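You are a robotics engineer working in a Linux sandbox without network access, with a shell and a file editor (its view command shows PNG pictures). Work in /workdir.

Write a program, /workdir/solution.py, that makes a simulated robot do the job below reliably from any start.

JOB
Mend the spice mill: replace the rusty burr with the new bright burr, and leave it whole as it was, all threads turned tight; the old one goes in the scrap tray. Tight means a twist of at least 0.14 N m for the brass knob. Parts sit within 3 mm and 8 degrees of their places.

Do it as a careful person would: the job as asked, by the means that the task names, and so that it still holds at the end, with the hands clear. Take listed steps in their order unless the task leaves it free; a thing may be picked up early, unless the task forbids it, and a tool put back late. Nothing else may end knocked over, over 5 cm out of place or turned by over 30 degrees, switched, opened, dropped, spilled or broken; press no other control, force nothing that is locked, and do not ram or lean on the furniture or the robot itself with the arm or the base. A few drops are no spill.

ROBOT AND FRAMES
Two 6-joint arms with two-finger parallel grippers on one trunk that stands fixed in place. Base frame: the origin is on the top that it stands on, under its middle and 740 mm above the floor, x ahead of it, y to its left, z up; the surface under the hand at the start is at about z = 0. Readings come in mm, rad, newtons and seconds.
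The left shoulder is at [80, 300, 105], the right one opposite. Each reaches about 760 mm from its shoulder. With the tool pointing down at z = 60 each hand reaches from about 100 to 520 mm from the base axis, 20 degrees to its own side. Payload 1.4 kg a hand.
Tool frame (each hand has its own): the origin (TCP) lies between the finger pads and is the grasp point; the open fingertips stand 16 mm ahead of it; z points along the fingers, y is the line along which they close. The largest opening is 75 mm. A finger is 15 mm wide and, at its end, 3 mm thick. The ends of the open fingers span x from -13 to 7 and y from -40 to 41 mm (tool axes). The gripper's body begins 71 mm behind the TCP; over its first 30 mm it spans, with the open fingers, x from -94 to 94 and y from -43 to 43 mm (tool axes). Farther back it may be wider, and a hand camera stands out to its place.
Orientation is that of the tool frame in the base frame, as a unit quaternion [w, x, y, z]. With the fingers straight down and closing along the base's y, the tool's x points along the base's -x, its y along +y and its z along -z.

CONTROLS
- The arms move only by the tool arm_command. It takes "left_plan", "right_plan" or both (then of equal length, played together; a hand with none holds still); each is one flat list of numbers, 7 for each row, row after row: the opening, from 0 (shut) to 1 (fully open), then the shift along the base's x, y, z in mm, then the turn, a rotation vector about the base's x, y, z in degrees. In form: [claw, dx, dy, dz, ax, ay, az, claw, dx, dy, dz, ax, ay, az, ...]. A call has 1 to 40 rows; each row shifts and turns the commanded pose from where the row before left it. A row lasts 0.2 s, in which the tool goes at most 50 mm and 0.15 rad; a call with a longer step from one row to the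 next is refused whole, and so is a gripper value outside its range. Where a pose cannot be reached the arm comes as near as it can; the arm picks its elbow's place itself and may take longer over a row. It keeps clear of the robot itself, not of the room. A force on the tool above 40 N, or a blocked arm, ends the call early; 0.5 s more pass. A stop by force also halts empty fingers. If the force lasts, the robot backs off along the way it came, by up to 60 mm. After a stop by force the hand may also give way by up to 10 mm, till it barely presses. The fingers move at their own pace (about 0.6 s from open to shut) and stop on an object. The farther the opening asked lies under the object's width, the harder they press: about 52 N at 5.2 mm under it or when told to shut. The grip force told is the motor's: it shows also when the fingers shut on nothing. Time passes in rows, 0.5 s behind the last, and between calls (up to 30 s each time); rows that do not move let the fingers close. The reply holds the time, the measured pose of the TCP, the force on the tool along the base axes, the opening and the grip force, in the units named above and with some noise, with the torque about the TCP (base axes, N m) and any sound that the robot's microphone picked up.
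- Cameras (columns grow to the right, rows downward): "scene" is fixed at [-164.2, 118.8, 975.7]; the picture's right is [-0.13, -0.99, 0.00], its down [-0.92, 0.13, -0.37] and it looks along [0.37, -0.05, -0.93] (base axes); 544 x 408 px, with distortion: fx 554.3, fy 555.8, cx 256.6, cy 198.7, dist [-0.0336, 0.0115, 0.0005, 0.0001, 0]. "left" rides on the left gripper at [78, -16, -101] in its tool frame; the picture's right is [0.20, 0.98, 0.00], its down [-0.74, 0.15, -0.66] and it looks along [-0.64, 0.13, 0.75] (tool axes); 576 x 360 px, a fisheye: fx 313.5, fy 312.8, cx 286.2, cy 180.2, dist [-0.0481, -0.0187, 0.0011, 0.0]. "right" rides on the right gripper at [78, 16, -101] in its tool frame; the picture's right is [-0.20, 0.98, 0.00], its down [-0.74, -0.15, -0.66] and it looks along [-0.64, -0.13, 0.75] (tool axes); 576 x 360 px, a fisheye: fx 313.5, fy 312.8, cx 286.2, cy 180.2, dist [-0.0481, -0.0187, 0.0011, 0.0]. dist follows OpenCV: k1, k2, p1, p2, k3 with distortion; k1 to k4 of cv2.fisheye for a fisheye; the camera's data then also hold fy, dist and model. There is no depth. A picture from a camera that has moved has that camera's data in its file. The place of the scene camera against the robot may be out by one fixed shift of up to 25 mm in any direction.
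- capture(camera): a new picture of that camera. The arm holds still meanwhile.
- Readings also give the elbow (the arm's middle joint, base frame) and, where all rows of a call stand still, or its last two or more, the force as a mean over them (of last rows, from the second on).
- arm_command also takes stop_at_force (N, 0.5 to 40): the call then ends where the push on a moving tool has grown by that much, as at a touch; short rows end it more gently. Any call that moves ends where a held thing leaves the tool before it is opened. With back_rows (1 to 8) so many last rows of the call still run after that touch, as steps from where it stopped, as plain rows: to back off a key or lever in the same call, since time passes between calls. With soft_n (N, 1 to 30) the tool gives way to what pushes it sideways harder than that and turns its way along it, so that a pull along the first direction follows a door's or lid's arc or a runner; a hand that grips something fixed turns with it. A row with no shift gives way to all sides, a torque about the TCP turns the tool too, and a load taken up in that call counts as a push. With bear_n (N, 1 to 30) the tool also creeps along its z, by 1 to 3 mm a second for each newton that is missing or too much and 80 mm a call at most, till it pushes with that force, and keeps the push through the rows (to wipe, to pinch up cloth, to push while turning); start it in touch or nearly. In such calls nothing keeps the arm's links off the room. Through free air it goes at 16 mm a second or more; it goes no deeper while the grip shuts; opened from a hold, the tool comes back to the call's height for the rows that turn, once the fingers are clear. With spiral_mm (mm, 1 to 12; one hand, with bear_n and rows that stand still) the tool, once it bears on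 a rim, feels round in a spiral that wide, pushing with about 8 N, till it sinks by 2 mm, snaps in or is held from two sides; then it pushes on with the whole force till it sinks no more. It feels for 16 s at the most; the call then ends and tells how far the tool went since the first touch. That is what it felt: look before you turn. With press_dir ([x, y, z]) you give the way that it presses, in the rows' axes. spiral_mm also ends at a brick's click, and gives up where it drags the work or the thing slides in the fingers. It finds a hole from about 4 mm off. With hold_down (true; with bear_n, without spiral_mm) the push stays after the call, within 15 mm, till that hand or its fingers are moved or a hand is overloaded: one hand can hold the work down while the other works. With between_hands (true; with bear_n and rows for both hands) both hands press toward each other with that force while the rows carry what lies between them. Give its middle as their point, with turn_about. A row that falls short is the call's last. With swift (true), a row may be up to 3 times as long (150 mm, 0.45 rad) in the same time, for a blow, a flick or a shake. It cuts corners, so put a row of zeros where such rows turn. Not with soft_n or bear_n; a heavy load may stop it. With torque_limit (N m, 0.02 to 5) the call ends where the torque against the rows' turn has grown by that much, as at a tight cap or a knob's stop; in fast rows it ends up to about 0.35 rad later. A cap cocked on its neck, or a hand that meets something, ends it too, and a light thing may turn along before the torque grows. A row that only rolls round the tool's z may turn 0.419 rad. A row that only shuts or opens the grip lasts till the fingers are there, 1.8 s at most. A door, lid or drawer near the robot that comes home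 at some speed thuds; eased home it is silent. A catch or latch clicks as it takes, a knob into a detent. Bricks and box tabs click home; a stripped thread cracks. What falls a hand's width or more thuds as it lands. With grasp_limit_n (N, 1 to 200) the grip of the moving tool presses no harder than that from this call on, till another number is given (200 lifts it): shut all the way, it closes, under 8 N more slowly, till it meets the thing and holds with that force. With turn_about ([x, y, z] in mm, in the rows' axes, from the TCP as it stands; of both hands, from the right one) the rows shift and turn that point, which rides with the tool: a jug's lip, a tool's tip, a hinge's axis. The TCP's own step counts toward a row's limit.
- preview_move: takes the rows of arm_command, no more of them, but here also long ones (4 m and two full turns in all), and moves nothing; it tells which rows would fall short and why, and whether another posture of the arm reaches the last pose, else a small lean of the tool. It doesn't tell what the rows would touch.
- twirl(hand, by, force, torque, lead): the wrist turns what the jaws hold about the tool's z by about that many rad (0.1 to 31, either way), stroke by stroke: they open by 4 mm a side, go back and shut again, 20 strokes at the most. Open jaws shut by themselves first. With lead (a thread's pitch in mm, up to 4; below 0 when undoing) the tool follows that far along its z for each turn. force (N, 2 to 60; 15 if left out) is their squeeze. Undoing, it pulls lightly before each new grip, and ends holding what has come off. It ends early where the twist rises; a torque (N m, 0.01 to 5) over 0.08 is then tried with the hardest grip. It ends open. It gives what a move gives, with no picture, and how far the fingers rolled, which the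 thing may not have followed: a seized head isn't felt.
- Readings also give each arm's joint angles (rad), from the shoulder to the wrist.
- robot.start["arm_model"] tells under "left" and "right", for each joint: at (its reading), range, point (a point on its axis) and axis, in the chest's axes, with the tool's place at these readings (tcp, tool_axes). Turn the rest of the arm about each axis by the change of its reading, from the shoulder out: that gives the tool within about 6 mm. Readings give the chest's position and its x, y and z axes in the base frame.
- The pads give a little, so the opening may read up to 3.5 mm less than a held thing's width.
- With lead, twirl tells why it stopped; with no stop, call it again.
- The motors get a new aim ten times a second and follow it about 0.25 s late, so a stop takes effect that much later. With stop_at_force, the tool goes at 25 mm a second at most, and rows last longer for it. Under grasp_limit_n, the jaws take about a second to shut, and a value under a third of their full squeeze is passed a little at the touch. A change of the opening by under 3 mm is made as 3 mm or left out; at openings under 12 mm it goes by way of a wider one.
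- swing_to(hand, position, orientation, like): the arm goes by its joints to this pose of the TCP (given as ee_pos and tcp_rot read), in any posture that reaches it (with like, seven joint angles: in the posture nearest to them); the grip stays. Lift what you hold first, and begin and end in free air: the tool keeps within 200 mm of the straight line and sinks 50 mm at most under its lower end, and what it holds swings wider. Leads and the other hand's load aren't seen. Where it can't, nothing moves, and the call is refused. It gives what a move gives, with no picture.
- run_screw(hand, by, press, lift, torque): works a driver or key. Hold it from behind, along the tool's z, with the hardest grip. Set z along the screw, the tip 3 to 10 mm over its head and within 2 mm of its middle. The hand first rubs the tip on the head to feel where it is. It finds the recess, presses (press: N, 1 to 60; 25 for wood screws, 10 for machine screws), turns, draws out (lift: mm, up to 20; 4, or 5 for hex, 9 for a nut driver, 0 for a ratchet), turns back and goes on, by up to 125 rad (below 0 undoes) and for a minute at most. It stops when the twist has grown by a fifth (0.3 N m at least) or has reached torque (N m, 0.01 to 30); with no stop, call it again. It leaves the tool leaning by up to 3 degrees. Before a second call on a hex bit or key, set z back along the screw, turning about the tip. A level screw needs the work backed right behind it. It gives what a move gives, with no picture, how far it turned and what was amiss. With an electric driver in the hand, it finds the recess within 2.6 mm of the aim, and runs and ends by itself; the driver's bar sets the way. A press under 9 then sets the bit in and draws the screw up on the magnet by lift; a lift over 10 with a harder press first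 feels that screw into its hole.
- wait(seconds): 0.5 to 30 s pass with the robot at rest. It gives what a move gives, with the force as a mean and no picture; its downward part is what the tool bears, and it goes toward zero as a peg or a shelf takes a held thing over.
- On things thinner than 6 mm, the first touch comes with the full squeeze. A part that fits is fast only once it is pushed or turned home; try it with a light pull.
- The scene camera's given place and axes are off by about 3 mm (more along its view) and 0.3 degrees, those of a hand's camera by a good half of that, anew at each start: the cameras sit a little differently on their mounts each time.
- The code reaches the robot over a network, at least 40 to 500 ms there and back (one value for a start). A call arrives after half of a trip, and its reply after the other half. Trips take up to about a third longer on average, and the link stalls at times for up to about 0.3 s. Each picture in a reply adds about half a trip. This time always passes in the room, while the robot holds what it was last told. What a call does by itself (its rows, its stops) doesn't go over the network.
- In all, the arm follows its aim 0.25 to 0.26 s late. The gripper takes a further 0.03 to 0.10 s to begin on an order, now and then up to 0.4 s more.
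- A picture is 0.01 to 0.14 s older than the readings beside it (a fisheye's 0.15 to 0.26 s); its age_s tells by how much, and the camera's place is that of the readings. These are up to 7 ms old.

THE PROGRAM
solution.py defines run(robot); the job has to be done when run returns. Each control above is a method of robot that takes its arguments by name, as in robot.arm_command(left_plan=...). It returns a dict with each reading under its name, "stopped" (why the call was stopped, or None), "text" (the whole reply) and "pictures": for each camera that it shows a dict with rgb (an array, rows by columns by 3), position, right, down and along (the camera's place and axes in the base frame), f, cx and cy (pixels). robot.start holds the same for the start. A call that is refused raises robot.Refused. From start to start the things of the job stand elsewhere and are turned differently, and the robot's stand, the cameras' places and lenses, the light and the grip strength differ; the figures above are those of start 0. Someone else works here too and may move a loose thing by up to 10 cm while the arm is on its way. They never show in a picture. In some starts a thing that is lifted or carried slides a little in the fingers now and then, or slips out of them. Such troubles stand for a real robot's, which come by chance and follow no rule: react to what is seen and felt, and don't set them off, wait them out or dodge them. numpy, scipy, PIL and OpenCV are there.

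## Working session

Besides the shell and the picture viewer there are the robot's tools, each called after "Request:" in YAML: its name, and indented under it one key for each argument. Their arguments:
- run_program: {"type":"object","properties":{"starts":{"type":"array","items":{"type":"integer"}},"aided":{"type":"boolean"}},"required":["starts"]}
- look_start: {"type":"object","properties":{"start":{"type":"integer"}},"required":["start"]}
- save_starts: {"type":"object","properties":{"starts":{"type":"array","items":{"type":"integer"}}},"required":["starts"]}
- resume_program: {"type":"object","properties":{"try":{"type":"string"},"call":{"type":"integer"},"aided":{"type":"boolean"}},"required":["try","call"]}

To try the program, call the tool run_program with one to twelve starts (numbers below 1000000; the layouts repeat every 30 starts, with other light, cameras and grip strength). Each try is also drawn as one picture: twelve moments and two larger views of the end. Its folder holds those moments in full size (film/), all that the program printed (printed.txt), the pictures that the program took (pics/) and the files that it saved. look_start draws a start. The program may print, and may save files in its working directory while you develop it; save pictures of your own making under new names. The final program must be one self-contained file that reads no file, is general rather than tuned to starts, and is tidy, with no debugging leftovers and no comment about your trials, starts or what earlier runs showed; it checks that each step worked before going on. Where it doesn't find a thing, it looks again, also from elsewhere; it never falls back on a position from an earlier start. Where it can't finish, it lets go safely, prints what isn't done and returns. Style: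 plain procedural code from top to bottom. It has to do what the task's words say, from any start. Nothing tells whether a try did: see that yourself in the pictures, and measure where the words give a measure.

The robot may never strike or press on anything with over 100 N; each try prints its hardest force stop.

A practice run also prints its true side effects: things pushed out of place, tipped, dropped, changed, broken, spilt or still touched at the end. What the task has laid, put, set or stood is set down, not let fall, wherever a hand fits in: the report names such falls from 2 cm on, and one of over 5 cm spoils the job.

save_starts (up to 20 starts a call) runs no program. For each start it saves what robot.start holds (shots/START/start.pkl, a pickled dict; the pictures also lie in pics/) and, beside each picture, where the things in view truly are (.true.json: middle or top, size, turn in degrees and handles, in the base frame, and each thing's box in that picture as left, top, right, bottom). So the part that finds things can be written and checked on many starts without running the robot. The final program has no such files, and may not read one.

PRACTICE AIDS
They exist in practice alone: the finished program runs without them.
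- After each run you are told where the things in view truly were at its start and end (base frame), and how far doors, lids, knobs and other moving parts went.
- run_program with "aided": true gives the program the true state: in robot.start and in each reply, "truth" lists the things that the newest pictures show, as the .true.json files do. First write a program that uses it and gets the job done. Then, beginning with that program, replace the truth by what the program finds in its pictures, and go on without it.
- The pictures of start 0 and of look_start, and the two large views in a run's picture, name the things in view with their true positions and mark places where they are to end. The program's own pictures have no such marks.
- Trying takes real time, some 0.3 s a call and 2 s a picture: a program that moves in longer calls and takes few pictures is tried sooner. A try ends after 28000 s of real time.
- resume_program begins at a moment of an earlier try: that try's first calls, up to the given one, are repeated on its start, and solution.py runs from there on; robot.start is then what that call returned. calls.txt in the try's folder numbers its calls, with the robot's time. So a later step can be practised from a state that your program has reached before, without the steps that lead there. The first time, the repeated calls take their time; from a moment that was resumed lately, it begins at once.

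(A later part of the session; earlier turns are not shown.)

```bash
cd /workdir && cat dev/c_shapes.py dev/d_vision.py
```

```text
# ---------------------------------------------------------------- shapes, as unions of convex solids

def solid(points):
    points = np.asarray(points, float)
    return SimpleNamespace(corners=points, planes=np.unique(ConvexHull(points).equations.round(5), axis=0),
                           mark=np.ptp(points, axis=0).min() < 0.1)


def turned(*profile, at=(0, 0)):
    """A solid of revolution from (radius, height) pairs."""
    a = np.arange(36) * np.pi / 18
    return solid(np.vstack([np.c_[at[0] + r * np.cos(a), at[1] + r * np.sin(a), np.full(36, z)]
                            for r, z in profile]))


def block(xs, ys, zs):
    return solid([(x, y, z) for x in xs for y in ys for z in zs])


def ring(radius, z):
    """A mark: an edge that lies on a face."""
    return turned((radius, z - 0.01), (radius, z))


def square(half, z):
    return block((-half, half), (-half, half), (z - 0.01, z))


def placed(shape, T):
    out = []
    for piece in shape:
        normals = piece.planes[:, :3] @ T[:3, :3].T
        out.append(SimpleNamespace(corners=apply(T, piece.corners), mark=piece.mark,
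                                   planes=np.c_[normals, piece.planes[:, 3] - normals @ T[:3, 3]]))
    return out


def scatter(shape):
    """Points on and in a shape's pieces."""
    corners = [piece.corners if len(piece.corners) <= 8 else piece.corners[::6] for piece in shape if not piece.mark]
    points = [(c[:, None] + (c - c[:, None]) * t).reshape(-1, 3) for c in corners for t in (0.25, 0.5)]
    return np.unique(np.vstack(points).round(1), axis=0)


def gripper(gap):
    """Both fingers, then the body, in the tool's axes."""
    tip = np.array([[5.8, 0.1, 15.6], [6.4, 2.7, 15.7], [-4.6, 0.1, 15.6], [-4.6, 2.1, 15.6]])
    knee = np.array([[6.7, 7.5, -12.1], [6.7, 0.4, -12.1], [-17.8, 0.1, 1.1], [-17.8, 4.1, 1.1]])
    root = np.array([[7.3, 20.7, -45.2], [7, 22, -55], [7, 2, -55], [-52, 2.1, -41.1], [-52, 14, -41.1]])
    fingers = [solid((np.vstack(part) + (0, gap / 2, 0)) * (1, side, 1))
               for side in (1, -1) for part in ((tip, knee), (knee, root))]
    return fingers + [block((-90, 10), (-62, 62), (-100, -52))]


def hand_points(gap):
    """Points all over the hand, in the tool's axes: fingers, palm, wrist and camera."""
    webs = [solid([(x, side * (gap / 2 + y), z) for x, z in ((8, -57), (8, -42), (-50, -35), (-95, -57))
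                   for y in (0, 30)]) for side in (1, -1)]
    return scatter(gripper(gap)[:4] + webs + [block((-95, 9), (-44, 44), (-100, -57)),
                                             block((-85, 0), (-45, 45), (-215, -100)),
                                             block((64, 100), (-32, 32), (-126, -88))])


# The mill's frame lies on its axis, level with the rim; its spout points along -x.
RIM = 78.0
MILL = placed([turned((46, 0), (46, 4.3), (28, 12)), turned((28, 12), (27.5, 42.5)),
               turned((27.5, 42.5), (52, 74.7), (52, 78)), block((-12, 12), (-64, 64), (0, 4.2)),
               solid([(x, y, z) for x, z in ((-25, 24.4), (-57.4, 11.2), (-28.8, 33.5), (-61.1, 20.3))
                      for y in (-12.2, 12.2)])], shift(z=-RIM))
# The loose parts' frames lie on their axes, at their feet.
KNOB = [turned((14.9, 6), (14.9, 16.5), (13.3, 20)), turned((10, 0), (10, 6)), ring(13.1, 20), ring(4.35, 20)]
CRANK = [block((-14, 14), (-14, 14), (0, 8.2)), block((14, 77), (-6.8, 6.8), (0, 4.8)), square(7.7, 8.2),
         turned((5.2, 4.8), (11.9, 22.3), (11.9, 35), (4.8, 41), at=(70, 0))]
BURR = [turned((17.5, 0), (17.5, 5.5), (11.8, 24)), turned((11.1, 24), (11.1, 62)), block((-7.5, 7.5), (-7.5, 7.5), (62, 72)),
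        ring(4.5, 72), square(7.4, 72), ring(11.1, 62)]
SHAFT = [turned((3.9, 42 - RIM), (3.9, 124 - RIM))]
TRAY = [block((-65, 65), (-50, 50), (0, 4)), block((-65, 65), (-50, -45), (0, 25)), block((-65, 65), (45, 50), (0, 25)),
        block((-65, -60), (-50, 50), (0, 25)), block((60, 65), (-50, 50), (0, 25))]
TRUNK = [turned((52, 0), (52, 40), (36, 110)), turned((24, 110), (24, 600))] + [
    piece for y in (300, -300) for piece in (block((22, 98), (y - 102, y + 102), (0, 12)), turned((52, 12), (52, 140), at=(60, y)))]
BURR_SEAT, CRANK_SEAT, KNOB_SEAT, SHAFT_TIP, TRAY_FLOOR = 42.0, 104.0, 114.0, 124.0, 4.0


def new_thing(name, parts, grips, seat):
    """parts: (shape, colour cue) pairs; grips: (point, width, whether it is round about z) for the fingers."""
    shape = [piece for part in parts for piece in part[0]]
    return SimpleNamespace(name=name, parts=parts, shape=shape, points=scatter(shape), grips=grips, seat=seat,
                           T=None, mounted=False, last_seen=None, in_hand=None, width=None)


def new_things():
    burr_grips = [((0, 0, 48), 22, True), ((0, 0, 57), 22, True)]
    return SimpleNamespace(
        knob=new_thing("knob", [(KNOB, "brass")], [((0, 0, 12), 30, True)], KNOB_SEAT),
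        crank=new_thing("crank", [(CRANK[:3], "black"), (CRANK[3:], "wood")], [((0, 0, 4), 28, False)], CRANK_SEAT),
        rusty=new_thing("rusty burr", [(BURR, "rust")], burr_grips, BURR_SEAT),
        bright=new_thing("bright burr", [(BURR, None)], burr_grips, BURR_SEAT))


# ---------------------------------------------------------------- pictures

def project(view, points):
    """Pixels of points that are given in the camera's axes."""
    lens, k = view.lens, view.lens["dist"]
    x, y, z = points[..., 0], points[..., 1], points[..., 2]
    if lens["model"] == "fisheye":
        r = np.hypot(x, y) + 1e-9
        t = np.arctan2(r, z)
        s = t * (1 + k[0] * t ** 2 + k[1] * t ** 4 + k[2] * t ** 6 + k[3] * t ** 8) / r
        u, v = x * s, y * s
    else:
        x, y = x / z, y / z
        r2 = x * x + y * y
        s = 1 + k[0] * r2 + k[1] * r2 ** 2 + k[4] * r2 ** 3
        u = x * s + 2 * k[2] * x * y + k[3] * (r2 + 2 * x * x)
        v = y * s + 2 * k[3] * x * y + k[2] * (r2 + 2 * y * y)
    return np.stack([lens["f"] * u + lens["cx"], lens["fy"] * v + lens["cy"]], -1)


def pixels(view, points):
    return project(view, apply(inv(view.camera), points))


def sight_lines(view, uv):
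    """Unit directions, in the base axes, of the lines of sight through pixels."""
    lens = view.lens
    K = np.array([[lens["f"], 0, lens["cx"]], [0, lens["fy"], lens["cy"]], [0, 0, 1]])
    undistort = cv2.fisheye.undistortPoints if lens["model"] == "fisheye" else cv2.undistortPoints
    flat = undistort(np.asarray(uv, float).reshape(-1, 1, 2), K, np.array(lens["dist"], float)).reshape(-1, 2)
    return unit(np.c_[flat, np.ones(len(flat))]) @ view.camera[:3, :3].T


def at_height(view, uv, z):
    lines, eye = sight_lines(view, uv), view.camera[:3, 3]
    return eye + lines * ((z - eye[2]) / np.minimum(lines[:, 2:], -1e-3))


def lookup(image, uv):
    uv = np.asarray(uv, np.float32)
    flat = uv.reshape(-1, uv.shape[-2], 2)
    out = np.concatenate([cv2.remap(image, flat[k:k + 30000], None, cv2.INTER_LINEAR, borderMode=cv2.BORDER_REPLICATE)
                          for k in range(0, len(flat), 30000)])
    return out.reshape(uv.shape[:-1] + image.shape[2:])


def in_picture(view, uv, margin=4):
    height, width = view.rgb.shape[:2]
    inside = (uv[..., 0] > margin) & (uv[..., 0] < width - margin) & (uv[..., 1] > margin) & (uv[..., 1] < height - margin)
    if view.lens["model"] == "fisheye":
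        inside &= np.hypot(uv[..., 0] - view.lens["cx"], uv[..., 1] - view.lens["cy"]) < 290
    return inside


def entry(piece, eye, points, grow):
    """How far along the way from eye to each point the grown piece begins (inf where it is missed)."""
    start = piece.planes[:, :3] @ eye + piece.planes[:, 3] - grow
    slope = (points - eye) @ piece.planes[:, :3].T
    with np.errstate(divide="ignore", invalid="ignore"):
        t = -start / slope
    enter, leave = np.where(slope < 0, t, 0).max(1), np.where(slope >= 0, t, np.inf).min(1)
    return np.where(enter < leave, enter, np.inf)


def outline(view, shape, T, others=(), spacing=2.0):
    """Visible points of the contours of a shape at T: in its own axes, as pixels, with outward normals."""
    to_camera, eye = inv(view.camera) @ T, apply(inv(T), view.camera[:3, 3])
    points, along, owner = [], [], []
    for k, piece in enumerate(shape):
        seen = apply(to_camera, piece.corners)
        flat = view.lens["f"] * seen[:, :2] / np.maximum(seen[:, 2:], 5)
        loop = cv2.convexHull(flat.astype(np.float32), returnPoints=False).ravel()
        loop = np.r_[loop, loop[0]]
        run = np.r_[0, np.cumsum(np.linalg.norm(np.diff(project(view, seen[loop]), axis=0), axis=1) + 1e-6)]
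        stops = np.arange(min(spacing, run[-1]) / 2, run[-1], spacing)
        edge = np.searchsorted(run, stops) - 1
        way = np.diff(piece.corners[loop], axis=0)[edge]
        points.append(piece.corners[loop[edge]] + way * ((stops - run[edge]) / np.diff(run)[edge])[:, None])
        along.append(unit(way))
        owner.append(np.full(len(stops), k))
    points, along, owner = np.vstack(points), np.vstack(along), np.concatenate(owner)
    uv = project(view, apply(to_camera, points))
    shown, outer = in_picture(view, uv) & (apply(to_camera, points)[:, 2] > 10), np.ones(len(points), bool)
    marks = np.array([piece.mark for piece in shape])[owner]
    for k, piece in enumerate(shape):
        if not piece.mark:
            depth = np.where(owner == k, np.inf, entry(piece, eye, points, np.where(marks, -0.3, 0.4)[:, None]))
            shown &= depth > 1
            outer &= np.isinf(depth) & ~marks
    for piece in others:
        if not piece.mark:
            shown &= entry(piece, view.camera[:3, 3], apply(T, points), 1.0) > 1
    tangent = unit(project(view, apply(to_camera, points + 0.1 * along)) - uv)
    return SimpleNamespace(points=points[shown], uv=uv[shown], normals=np.c_[tangent[:, 1], -tangent[:, 0]][shown],
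                           outer=outer[shown], owner=owner[shown], total=len(points))


def cue_edges(cue, uv, normals, reach):
    """For each contour point: where, along its normal, the cue drops most, and by how much."""
    s = np.arange(-reach - 3, reach + 3.1, 0.5)
    total = np.cumsum(lookup(cue, uv[:, None] + normals[:, None] * s[:, None]), axis=1)
    drop, s = (2 * total[:, 6:-6] - total[:, :-12] - total[:, 12:]) / 6, s[6:-6] + 0.25
    best = np.argmax(drop * np.exp(-(s / reach) ** 2 / 4), axis=1)
    return s[best], drop[np.arange(len(best)), best]


def colour_edges(rgb, uv, normals):
    """For each contour point: the nearby step in colour, to a fraction of a pixel, and its size."""
    s = np.arange(-3.5, 3.6, 0.25)
    line = lookup(rgb, uv[:, None] + normals[:, None] * s[:, None])
    step = line[:, 2:8].mean(1) - line[:, -8:-2].mean(1)
    level, s = np.einsum("nsk,nk->ns", line, unit(step)), s[2:-2]
    slope = np.maximum(level[:, :-4] - level[:, 4:], 0)
    peak = s[np.argmax(slope * np.exp(-s * s / 8), axis=1)]
    slope = np.maximum(slope - 0.4 * slope.max(1, keepdims=True), 0) * (np.abs(s - peak[:, None]) < 1.6)
    return (slope * s).sum(1) / (slope.sum(1) + 1e-9), np.linalg.norm(step, axis=1)


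def edge_gradient(view, T, points, normals):
    """How each contour point moves along its normal as the shape at T shifts and turns."""
    to_camera, world = inv(view.camera), apply(T, points)
    uv = project(view, apply(to_camera, world))
    slope = np.stack([((project(view, apply(to_camera, world + 0.01 * e)) - uv) * normals).sum(1) * 100
                      for e in np.eye(3)], 1)
    return uv, np.c_[slope, np.cross(world - T[:3, 3], slope)]


def ramp(x, low, high):
    return np.clip((x - low) / (high - low), 0, 1).astype(np.float32)


def cover(view, pieces):
    """The pixels that pieces take up, with a narrow border."""
    mask = np.zeros(view.rgb.shape[:2], np.uint8)
    for piece in pieces:
        points = apply(inv(view.camera), scatter([piece])) if not piece.mark else np.zeros((0, 3))
        points = points[unit(points)[:, 2] > 0.3]
        if len(points) > 2:
            cv2.fillConvexPoly(mask, cv2.convexHull(project(view, points).astype(np.int32)), 1)
    return cv2.dilate(mask, np.ones((7, 7))) > 0


def new_view(picture, camera, hidden):
    """A picture with its colours judged against the table's, which fills most of it."""
    view = SimpleNamespace(lens=picture, rgb=picture["rgb"].astype(np.float32), camera=camera, hidden=hidden)
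    height, width = view.rgb.shape[:2]
    grid = np.stack(np.meshgrid(np.arange(width), np.arange(height)), -1)
    view.free = ~cover(view, hidden) & in_picture(view, grid, 0)
    spots = grid[::6, ::6][view.free[::6, ::6]]
    ground = at_height(view, spots, 0)
    near = np.hypot(ground[:, 0] - 150, ground[:, 1] / 2) < 250
    spots = spots[near] if near.sum() > 200 else spots
    logs = np.log(cv2.GaussianBlur(view.rgb, (0, 0), 0.7) + 8)
    channels = np.dstack([logs.mean(2), logs[..., 0] - logs[..., 1], logs[..., 1] - logs[..., 2]])
    light, red, yellow = np.moveaxis(channels - np.median(channels[spots[:, 1], spots[:, 0]], axis=0), 2, 0)
    view.light, view.red, view.yellow = light, red, yellow
    view.cues = {"red": ramp(red, 0.15, 0.45) * ramp(yellow, 0.45, 0.2),
                 "brass": ramp(yellow, 0.3, 0.6),
                 "rust": ramp(red, 0.2, 0.35) * ramp(yellow, 0.08, 0.18) * ramp(yellow, 0.65, 0.5),
                 "wood": ramp(yellow, 0.05, 0.12) * ramp(red, 0.02, 0.06) * ramp(light, -0.4, -0.1),
                 "black": ramp(light, -0.6, -1.0) * ramp(red, 0.35, 0.15) * ramp(yellow, 0.45, 0.25)}
    return view


def fit(view, parts, T, spread, reaches, others=()):
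    """Moves the frame T of parts, (shape, cue) pairs, till their contours lie on the picture's edges.

    spread is how far T may be out (mm, degrees); reaches (pixels) are the searches, from wide to fine.
    """
    first, prior = T, np.diag(1 / np.r_[spread[:3], np.radians(spread[3:])] ** 2)
    for reach in reaches:
        points, normals, targets, weights = [], [], [], []
        for k, (shape, cue) in enumerate(parts):
            around = [piece for j, part in enumerate(parts) if j != k for piece in placed(part[0], T)]
            line = outline(view, shape, T, [*view.hidden, *others, *around], 2.0 if reach < 6 else 4.0)
            if len(line.uv) == 0:
                continue
            if cue is None or reach < 3:
                offset, contrast = colour_edges(view.rgb, line.uv, line.normals)
                weight = ramp(contrast, 4, 25)
            else:
                offset, drop = cue_edges(view.cues[cue], line.uv, line.normals, reach)
                weight = ramp(drop, 0.2, 0.5) * line.outer
            points.append(line.points)
            normals.append(line.normals)
            targets.append(line.uv + line.normals * offset[:, None])
            weights.append(weight)
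        if not points:
            return SimpleNamespace(T=first, information=prior, count=0, support=0.0)
        points, normals, targets, weights = (np.concatenate(x) for x in (points, normals, targets, weights))
        noise = max(0.5, reach / 4)
        for _ in range(4):
            uv, J = edge_gradient(view, T, points, normals)
            miss = ((targets - uv) * normals).sum(1)
            w = weights / (1 + (miss / noise) ** 2) / (2 * noise) ** 2
            information = J.T @ (J * w[:, None]) + prior
            T = displaced(T, np.linalg.solve(information, J.T @ (w * miss) - prior @ difference(first, T)))
    return SimpleNamespace(T=T, information=information, count=len(miss),
                           support=float(np.mean((np.abs(miss) < 1.5 * noise) & (weights > 0.2))))


def slide(view, parts, T, span, others=()):
    """Shifts T across the line of sight, by up to span pixels, to where the parts' contours suit their cues best."""
    steps = np.arange(-span, span + 1, 2)
    shifts = np.stack(np.meshgrid(steps, steps), -1).reshape(-1, 1, 2)
    score = -1e-3 * np.linalg.norm(shifts[:, 0], axis=1)
    for shape, cue in parts:
        line = outline(view, shape, T, others, 5.0)
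        uv, out = line.uv[line.outer], line.normals[line.outer] * 3
        if cue and len(uv):
            image = cv2.blur(view.cues[cue] * view.free, (3, 3))
            score += (lookup(image, uv - out + shifts) - lookup(image, uv + out + shifts)).sum(1)
    eye = view.camera[:3, 3]
    line = sight_lines(view, pixels(view, T[:3, 3]) + shifts[np.argmax(score)])[0]
    return frame(T[:3, :3], eye + line * np.linalg.norm(T[:3, 3] - eye)), score.max()
```

```bash
cd /workdir && cat dev/e_plan.py dev/f_find.py
```

```text
# ---------------------------------------------------------------- keeping clear

REST = np.radians([-25.0, -36.0, 112.0, 80.0, 90.0, 0.0])
TRAVEL_MARGIN = 16.0


def on_mill(job, z, yaw=0.0):
    """A frame on the mill's axis at height z."""
    return shift(*job.mill[:2, 3], z) @ spin(yaw)


def standing_about(job, but=()):
    """The pieces of all known things that are not in a hand."""
    held = [arm.load for arm in job.arms]
    pieces = [] if job.tray is None else placed(TRAY, job.tray)
    for thing in vars(job.things).values():
        if thing.T is not None and not any(thing is other for other in [*but, *held]):
            pieces += placed(thing.shape, thing.T)
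    return pieces


def obstacles(job, but=(), mill=True):
    """What the hand must not touch. It also keeps to the near side of the work, where the leaflet does not stand."""
    pieces = standing_about(job, but) + TRUNK + job.unknown
    if mill and job.mill is not None:
        pieces += placed(MILL + SHAFT, job.mill)
    frames = [job.mill, job.tray] + [thing.T for thing in vars(job.things).values()]
    far = max([250] + [T[0, 3] for T in frames if T is not None]) + 80
    pieces.append(solid([(x, y, z) for x, z in ((far, 0), (far + 180, 500), (1000, 0), (1000, 500)) for y in (-900, 900)]))
    return bundle(pieces)


def bundle(pieces):
    planes = [piece.planes for piece in pieces if not piece.mark]
    return np.vstack(planes).astype(np.float32), np.cumsum([0] + [len(p) for p in planes[:-1]])


def clearance(scene, points):
    planes, firsts = scene
    return np.maximum.reduceat(planes[:, :3] @ points.T.astype(np.float32) + planes[:, 3:], firsts).min()


def moving_points(arm):
    points = hand_points(arm.opening if arm.load is None else arm.gap)
    return points if arm.load is None else np.vstack([points, apply(arm.load.in_hand, arm.load.points)])


def route(job, arm, goal):
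    """A joint path to the angles goal: up as far as needed, across and down; None if there is no free one."""
    scene, points = obstacles(job), moving_points(arm)

    def column(q, height):
        T = pose(arm, q)
        rise = height - T[2, 3]
        return [q] + ((trace(arm, between(T, shift(z=rise) @ T), q, give=60) or []) if rise > 5 else [])

    def free(q, margin):
        moved = apply(pose(arm, q), points)
        return min(clearance(scene, moved), moved[:, 2].min()) > margin

    for height in (0, 80, 120, 160, 195, 230, 270):
        up, down = column(arm.q, height), column(goal, height)[::-1]
        count = int(np.abs(down[0] - up[-1]).max() / 0.09) + 1
        across = [up[-1] + (down[0] - up[-1]) * k / count for k in range(count + 1)]
        if all(free(q, TRAVEL_MARGIN) for q in across[::2] + across[1::2]):
            return up[1:] + across + down
    return None


def travel(job, arm, goal):
    """Takes the arm to the joint angles goal, once the other arm has made room."""
    for other in job.arms:
        if other is not arm and not other.resting:
            rest(job, other)
    lead_to(job, arm, goal)


def lead_to(job, arm, goal):
    arm.resting = False
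    if follow(arm, within_reach(arm, route(job, arm, goal))):
        raise Trouble(f"the {arm.side} arm was stopped on its way")


def rest(job, arm):
    lead_to(job, arm, REST)
    arm.resting = True


def go(job, arm, T, within=None, give=8.0):
    travel(job, arm, within_reach(arm, joints_for(arm, T, give=give)))
    if within:
        move(arm, T, within, give=give)


# ---------------------------------------------------------------- choosing grasps and places

def grasps(thing, leans):
    """Tool frames that take the thing with level jaws, each with its lean and the thing's width there."""
    T, floor = thing.T, apply(thing.T, thing.points)[:, 2].min()
    tips = np.array([[x, 0, 16] for x in (-5, 7)])
    for point, width, is_round in thing.grips:
        if is_round:
            yaws = np.arange(0, 360, 15) if abs(T[2, 2]) > 0.95 else heading(T[:3, 2]) + np.array([0, 180])
        else:
            yaws = heading(T[:3, 1]) + np.array([90, -90]) if abs(T[2, 1]) < 0.25 else []
        for yaw in yaws:
            for lean in leans:
                G = tool_pose(apply(T, point), yaw, lean)
                yield G @ shift(z=min(0, (floor + 0.5 - apply(G, tips)[:, 2].min()) / G[2, 2])), lean, width


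def backed(G):
    """Where the hand waits before it takes a thing at G, and after it has let go of it."""
    return G @ shift(z=-55)


def awkwardness(arm, G):
    """How far a tool frame is from the arm's easiest ones."""
    turn = wrap(heading(np.cross(G[:3, 1], UP)) - facing(arm, G[:3, 3]))
    return (turn / 70) ** 2 + ((distance(arm, G[:3, 3]) - 240) / 150) ** 2


def hand_room(arm, scene, G, opening):
    """How far the open hand stays from everything at G and behind it; negative if it cannot get there."""
    if joints_for(arm, G) is None or joints_for(arm, backed(G), give=12) is None:
        return -1.0
    points = hand_points(opening)
    if apply(G, points[points[:, 2] < -20])[:, 2].min() < 6:
        return -1.0
    return min(clearance(scene, apply(T, points)) for T in (G, G @ shift(z=-28), backed(G)))


def choose_grasp(job, thing, leans, serves, arms=None):
    """The best arm and tool frame for taking the thing, such that serves(arm, in_hand) holds."""
    scene = obstacles(job, but=[thing] + mounted(job) * thing.mounted, mill=not thing.mounted)
    itself = bundle(placed(thing.shape, thing.T))
    options = [(awkwardness(arm, G) + abs(lean - leans[0]) / 25 + 0.02 * G[2, 3], arm, G, width)
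               for arm in arms or job.arms for G, lean, width in grasps(thing, leans)]
    best = None
    for cost, arm, G, width in sorted(options, key=lambda option: option[0]):
        if best and cost > best.cost:
            break
        room = hand_room(arm, scene, G, width + 20)
        cost += max(0, 22 - room) / 4
        if room > 2 and (best is None or cost < best.cost) and \
                clearance(itself, apply(G, hand_points(width + 20))) > 1 and serves(arm, inv(G) @ thing.T):
            best = SimpleNamespace(cost=cost, arm=arm, in_hand=inv(G) @ thing.T, width=width)
    return best


def mounted(job):
    return [thing for thing in vars(job.things).values() if thing.mounted]


def can_lift(job, arm, in_hand, yaw, low, high):
    """Whether the arm can move a thing, held like this, along the mill's axis."""
    return all(joints_for(arm, on_mill(job, z, yaw) @ inv(in_hand)) is not None for z in (high, low))


def choose_place(job, arm, thing, in_hand, spots, attitude=np.eye(4)):
    """The best frame for setting a held thing down on one of spots, (cost, point) pairs, or None."""
    scene, options = obstacles(job, but=[thing]), []
    lowest = apply(attitude, thing.points)[:, 2].min()
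    yaw = heading(np.cross((attitude @ inv(in_hand))[:3, 1], UP))
    for cost, spot in spots:
        for turn in range(-90, 91, 30):
            T = shift(*spot - lowest * UP) @ spin(facing(arm, spot) + turn - yaw) @ attitude
            options.append((cost + awkwardness(arm, T @ inv(in_hand)), T))
    best = (np.inf, None)
    for cost, T in sorted(options, key=lambda option: option[0])[:250]:
        if cost > best[0]:
            break
        room = hand_room(arm, scene, T @ inv(in_hand), 50)
        if T[2, 3] + lowest < 1:
            room = min(room, clearance(scene, apply(T, thing.points)) - 20)
        cost += max(0, 25 - room) / 4
        if room > 4 and cost < best[0]:
            best = (cost, T)
    return best[1]


def free_spots(job, arm, thing, near):
    """Places on the table where a thing is out of the way, cheapest where they are close to near."""
    scene = obstacles(job, but=[thing])
    loose = [other.T[:2, 3] for other in vars(job.things).values()
             if other is not thing and other.T is not None and not other.mounted]
    spots = []
    for x in range(100, 340, 20):
        for y in range(-400, 401, 20):
            spot = np.array([x, y, 0.0])
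            if 150 < distance(arm, spot) < 360 and clearance(scene, spot + [[0, 0, 10], [0, 0, 70]]) > 60:
                crowding = sum(max(0, 150 - np.linalg.norm(spot[:2] - other)) for other in loose)
                spots.append((np.linalg.norm(spot[:2] - near[:2]) / 100 + crowding / 30, spot))
    return spots


# ---------------------------------------------------------------- looking, and learning where the hands truly are

AREA = ((-20, 440), (-380, 440))
UNSEEN = block(*AREA, (0, 72))


def look(arm):
    picture = arm.robot.capture(camera=arm.side)["pictures"][arm.side]
    axes = Rotation.from_matrix(np.array([picture["right"], picture["down"], picture["along"]]).T).as_matrix()
    arm.q = inverse(arm, frame(axes, picture["position"]) @ inv(CAMERA_MOUNT[arm.side]), arm.q)[0]
    view = new_view(picture, pose(arm) @ arm.mount, placed(gripper(arm.gap), pose(arm)))
    view.arm, view.q, view.tool = arm, arm.q, pose(arm)
    return view


def renew(view):
    """Brings a picture's place up to date with the calibration."""
    tool = pose(view.arm, view.q)
    view.hidden = placed(view.hidden, tool @ inv(view.tool))
    view.tool, view.camera = tool, tool @ view.arm.mount


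def wake(arm):
    """Draws the hand back from where it starts and finds, from the outline of its fingers, how its camera sits."""
    base = arm.points[0]
    move(arm, tool_pose((base[0] + 190, base[1], 160), 0, 5), give=20)
    for turn in (-40, -10, -70):
        move(arm, tool_pose((base[0] + 170, base[1], 175), turn * np.sign(base[1]), 8), give=20)
        view = look(arm)
        bare = SimpleNamespace(**{**vars(view), "hidden": view.hidden[4:]})
        found = fit(bare, [(gripper(arm.gap)[:4], "black")], view.tool, (2.5, 2.5, 2.5, 0.1, 0.1, 0.1), (14, 10, 7, 4, 2, 2))
        if found.support > 0.5:
            arm.mount = inv(found.T) @ view.camera
            break
    arm.open_view = view
    plan_lookouts(arm)


def plan_lookouts(arm):
    """Lists postures to look from, with their cameras' frames."""
    base, arm.lookouts = arm.points[0], []
    for radius in range(140, 400, 50):
        for height, lean in ((105, 0), (150, 0), (200, 15), (250, 30), (315, 45)):
            q = joints_for(arm, tool_pose((base[0] + radius, base[1], height), 0, lean))
            if q is not None:
                arm.lookouts += [np.r_[swing, q[1:5], roll] for swing in np.radians(range(-30, 121, 10))
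                                 for roll in np.radians(range(-110, 111, 22))]
    arm.cameras = np.array([pose(arm, q) @ arm.mount for q in arm.lookouts])


def prospects(arm, cameras, points, near, far):
    """How well each camera frame would show each point: clear of the fingers, steeply and from close by."""
    offsets = points - cameras[:, None, :3, 3]
    seen, length = offsets @ cameras[:, :3, :3], np.linalg.norm(offsets, axis=2)
    clear = cv2.erode(arm.open_view.free.astype(np.uint8), np.ones((25, 25)), borderValue=0)
    uv = project(arm.open_view, seen)
    shown = lookup(clear, uv) * in_picture(arm.open_view, uv) * (seen[..., 2] > 0.5 * length)
    return shown * ramp(length, far, near) * ramp(-offsets[..., 2] / length, 0.3, 1.0)


def look_at(job, points, near, far, arms=None, weights=1.0, unlike=()):
    """Takes the picture that shows most of points, from another side than the views unlike.

    Gives it together with how well it shows each point.
    """
    points, options = np.reshape(points, (-1, 3)), []
    blocking = [] if job.mill is None else [turned((45, 0), (52, RIM), at=job.mill[:2, 3])]
    for arm in arms or [arm for arm in job.arms if arm.load is None]:
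        quality = prospects(arm, arm.cameras, points, near, far)
        effort = np.abs(np.array(arm.lookouts) - arm.q).max(1) + 2 * arm.resting
        liking = 1 - 0.04 * effort
        for view in unlike:
            liking *= 0.3 + 0.7 * ramp(np.linalg.norm(arm.cameras[:, :3, 3] - view.camera[:3, 3], axis=1), 0, 120)
        for k in np.argsort(-(quality * weights).sum(1) * liking)[:200]:
            for piece in blocking:
                quality[k] *= entry(piece, arm.cameras[k, :3, 3], points, 3.0) > 0.97
            options.append(((quality[k] * weights).sum() * liking[k], arm, arm.lookouts[k], quality[k]))
    scene, hand = obstacles(job), hand_points(FULL_GAP)
    for score, arm, q, quality in sorted(options, key=lambda option: -option[0]):
        if score > 0 and clearance(scene, apply(pose(arm, q), hand)) > TRAVEL_MARGIN + 6 and route(job, arm, q):
            travel(job, arm, q)
            if arm.opening < FULL_GAP:
                set_opening(arm, FULL_GAP)
            return look(arm), quality
    raise Trouble("there is no place to look from")


def table_grid(z, step):
    x, y = np.meshgrid(np.arange(*AREA[0], step), np.arange(*AREA[1], step))
    return np.dstack([x, y, np.full(x.shape, z)])


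def level_map(view, z, step, known=(), reach=480):
    """The level z over the table as a grid: its points, their pixels, and which of them the picture shows."""
    points = table_grid(z, step)
    seen = apply(inv(view.camera), points)
    uv, length = project(view, seen), np.linalg.norm(seen, axis=2)
    free = lookup((view.free & ~cover(view, known)).astype(np.float32), uv) > 0.99
    return points, uv, free & in_picture(view, uv) & (seen[..., 2] > 0.4 * length) & (length < reach)


def moved(image, dx, dy):
    return np.roll(image, (-round(dy), -round(dx)), (0, 1))


def peak(score):
    return np.unravel_index(np.argmax(score), score.shape)


def calibrate(job):
    """Fits the joints' offsets and the mill's place to all sightings of the mill."""
    def misfit(x):
        mill = shift(x[0], x[1], RIM) @ spin(x[2])
        offsets = {arm.side: np.radians(x[3 + 6 * k:9 + 6 * k]) for k, arm in enumerate(job.arms)}
        return np.concatenate([x[3:] / 1.5] + [weight @ difference(mill, forward(arm, q + offsets[arm.side])[0] @ seen)
                                               for arm, q, seen, weight in job.sightings])

    first = np.r_[job.mill[:2, 3], heading(job.mill[:3, 0]), np.degrees(np.concatenate([arm.offsets for arm in job.arms]))]
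    x = least_squares(misfit, first, method="lm").x
    mill = shift(x[0], x[1], RIM) @ spin(x[2])
    for thing in mounted(job):
        thing.T = mill @ inv(job.mill) @ thing.T
    job.mill = mill
    for k, arm in enumerate(job.arms):
        arm.offsets = np.radians(x[3 + 6 * k:9 + 6 * k])


def sight_mill(job, view, span=16):
    """Fits the mill into a picture and improves the calibration by it; tells whether it was seen well."""
    arm, knob = view.arm, job.things.knob
    with_knob = knob.mounted and abs(knob.T[2, 3] - KNOB_SEAT) < 0.1 and arm.load is None
    parts = [(MILL, "red")] + [(placed(KNOB[:1], shift(z=KNOB_SEAT - RIM)), "brass")] * with_knob
    T = slide(view, parts, job.mill, span)[0]
    others = placed(standing_about(job, [knob] * with_knob), T @ inv(job.mill))
    if arm.load:
        others += placed(arm.load.shape, view.tool @ arm.load.in_hand)
    found = fit(view, parts, T, (15, 15, 15, 3, 3, 5), (min(span * 0.6, 16), 8, 6, 4, 2, 2), others)
    if found.support < 0.55 or found.count < 90:
        return False
    noise = 4 * np.linalg.inv(found.information) + np.diag(np.r_[[0.8] * 3, np.radians([0.3, 0.3, 0.6])] ** 2)
    seen = inv(view.tool) @ found.T
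    job.sightings.append((arm, view.q, seen, np.linalg.inv(np.linalg.cholesky(noise))))
    calibrate(job)
    top, arm.trim = (0, 0, KNOB_SEAT - RIM), np.zeros(3)
    arm.trim = apply(job.mill, top) - apply(pose(arm, view.q) @ seen, top)
    renew(view)
    return True


# ---------------------------------------------------------------- finding things

def best_turn(views, parts, frames):
    """Of frames, the one in which the parts' contours suit the pictures best."""
    return max(frames, key=lambda T: sum(slide(view, parts, T, 6, view.hidden)[1] for view in views))


def find_mill(job):
    """The mill is where all pictures agree that something red stands; the leaflet's drawings do not agree."""
    cells = table_grid(50, 40).reshape(-1, 3)
    weights, views, votes = np.exp(-((cells[:, 0] - 200) / 150) ** 2 - (cells[:, 1] / 200) ** 2), [], 0
    job.unknown = [block(*AREA, (0, 140))]
    for count in range(8):
        job.mill = None
        view = look_at(job, cells, 500, 800, [job.arms[count // 2 % 2]], weights, views)[0]
        points, uv, shown = level_map(view, 50, 4, reach=700)
        votes += cv2.blur(shown * (lookup(view.cues["red"], uv) - 0.3), (17, 17))
        views.append(view)
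        if count >= 3 and votes.max() > 0.8:
            job.mill = shift(*points[peak(votes)][:2], RIM)
            turns = [job.mill @ spin(yaw) for yaw in range(0, 360, 15)]
            job.mill = max(turns, key=lambda T: sum(slide(view, [(MILL, "red")], T, 30, view.hidden)[1] for view in views))
            if sum(sight_mill(job, view, 36) for view in views) >= 2:
                return views
            job.sightings = []
    raise Trouble("the mill cannot be found")


def study_mill(job):
    """Looks at the mill from close by with both hands, and notes how its parts sit."""
    things, views = job.things, []
    things.knob.T, things.rusty.T = on_mill(job, KNOB_SEAT), on_mill(job, BURR_SEAT)
    things.knob.mounted = things.rusty.mounted = True
    around = [apply(on_mill(job, z, yaw), (r, 0, 0)) for z, r in ((0, 50), (RIM, 52), (140, 75)) for yaw in range(0, 360, 45)]
    job.unknown = [turned((85, 100), (85, 146), at=job.mill[:2, 3]), UNSEEN]
    for arm in sorted(job.arms, key=lambda arm: arm.resting):
        for _ in range(3):
            views.append(look_at(job, around, 260, 520, [arm], unlike=views)[0])
            sight_mill(job, views[-1], 30)
    for view in views:
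        view.arm.trim = np.zeros(3)
        renew(view)
    T = best_turn(views, things.crank.parts, [on_mill(job, CRANK_SEAT, yaw) for yaw in range(0, 360, 6)])
    turns = [fit(view, things.crank.parts, T, (4, 4, 4, 1, 1, 6), (8, 4, 2, 2), standing_about(job)) for view in views]
    turns = [wrap(heading(found.T[:3, 0]) - heading(T[:3, 0])) for found in turns if found.support > 0.5]
    if len(turns) < 2:
        raise Trouble("the crank cannot be seen on the mill")
    job.crank_yaw = heading(T[:3, 0]) + np.median(turns)
    things.crank.T, things.crank.mounted, job.unknown = on_mill(job, CRANK_SEAT, job.crank_yaw), True, [UNSEEN]
    things.rusty.T = on_mill(job, BURR_SEAT, job.crank_yaw)
    return views


def spot_tray(job, view):
    """The tray's frame, from its bright rim, or None."""
    known = placed(MILL, job.mill) + TRUNK + [piece for thing in mounted(job) for piece in placed(thing.shape, thing.T)]
    points, uv, shown = level_map(view, 24, 2, known)
    light = lookup(view.light, uv)
    gx, gy = (cv2.Sobel(light, cv2.CV_32F, *order, scale=1 / 8) for order in ((1, 0), (0, 1)))
    grey = ramp(lookup(view.yellow, uv), 0.0, -0.05) * ramp(light, 0.35, 0.2) * ramp(light, -1.0, -0.8)
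    grey = 0.6 + 0.4 * ramp(cv2.blur(grey * ramp(lookup(view.red, uv), 0.1, 0.05) * shown, (41, 41)), 0.1, 0.5)
    best, tray = 0.55, None
    for yaw in range(0, 180, 4):
        score = grey
        for quarter in range(4):
            out, half = ((30.5, 20), (23, 28))[quarter % 2]
            ax, ay = spin(yaw + 90 * quarter)[:2, 0]
            across, along = gx * ax + gy * ay, np.abs(gy * ax - gx * ay)
            edge = cv2.dilate(ramp(across - along, 0.01, 0.07) * shown, np.ones((3, 3)))
            line = np.mean([moved(edge, ax * out - ay * t, ay * out + ax * t) for t in np.linspace(-half, half, 13)], axis=0)
            score = score * (line + 0.1) ** 0.25
        if score.max() > best:
            best, tray = score.max(), shift(*points[peak(score)][:2]) @ spin(yaw)
    return tray


def spot_bore(job, view):
    """The frame of an upright bright burr, from the dark bore in its light top, or None."""
    points, uv, shown = level_map(view, 72, 1, TRUNK, 420)
    light = lookup(view.light, uv)
    rim = np.min([moved(light, 6.2 * np.cos(a), 6.2 * np.sin(a)) for a in np.arange(12) * np.pi / 6], axis=0)
    tint = cv2.blur(lookup(np.maximum(view.red, np.abs(view.yellow)), uv), (13, 13))
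    score = (np.minimum(rim, 0.3) - cv2.blur(light, (5, 5))) * (tint < 0.2) * (rim > -0.45) * shown
    return shift(*points[peak(score)][:2]) if score.max() > 0.5 else None


def search(job, name, spot, z, size, around=None, views=()):
    """Looks over the table, from around on, till spot finds something that a second, closer look bears out."""
    cells = table_grid(z, 30).reshape(-1, 3)
    around = job.mill[:3, 3] if around is None else around
    weights = 1 / (1 + (np.linalg.norm(cells[:, :2] - around[:2], axis=1) / 110) ** 4)
    views, tried = list(views), []
    for _ in range(14 + len(views)):
        if views:
            view = views.pop()
            renew(view)
        else:
            view, quality = look_at(job, cells, 330, 470, weights=weights, unlike=tried[-2:])
            weights = weights * (1 - 0.9 * np.minimum(1.5 * quality, 1))
            tried.append(view)
        first = spot(job, view)
        if first is not None:
            patch = first[:3, 3] * (1, 1, 0) + [(x, y, z) for x in (-size, 0, size) for y in (-size, 0, size)]
            closer = look_at(job, patch, 200 + size, 500, unlike=[view])[0]
            second = spot(job, closer)
            if second is not None and np.linalg.norm(second[:2, 3] - first[:2, 3]) < 35:
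                return second, closer
    raise Trouble(f"the {name} cannot be found")


def find_tray(job, views=()):
    around = None if job.tray is None else job.tray[:3, 3]
    job.tray = search(job, "scrap tray", spot_tray, 24, 65, around, views)[0]


def square_yaw(view, T, others=()):
    """Fits a burr's top into a picture, however its square is turned."""
    tries = [fit(view, [(BURR, None)], T @ spin(yaw), (3, 3, 2, 0.5, 0.5, 12), (4, 2, 2), others) for yaw in range(0, 90, 15)]
    return max(tries, key=lambda found: found.support)


def find(job, thing, views=()):
    """Looks for a loose thing and notes where it is."""
    thing.T = None
    T, view = search(job, thing.name, spot_bore, 72, 25, thing.last_seen, views)
    found = square_yaw(view, T, placed(MILL, job.mill))
    thing.T = shift(*found.T[:2, 3]) @ spin(heading(found.T[:3, 0]))
```

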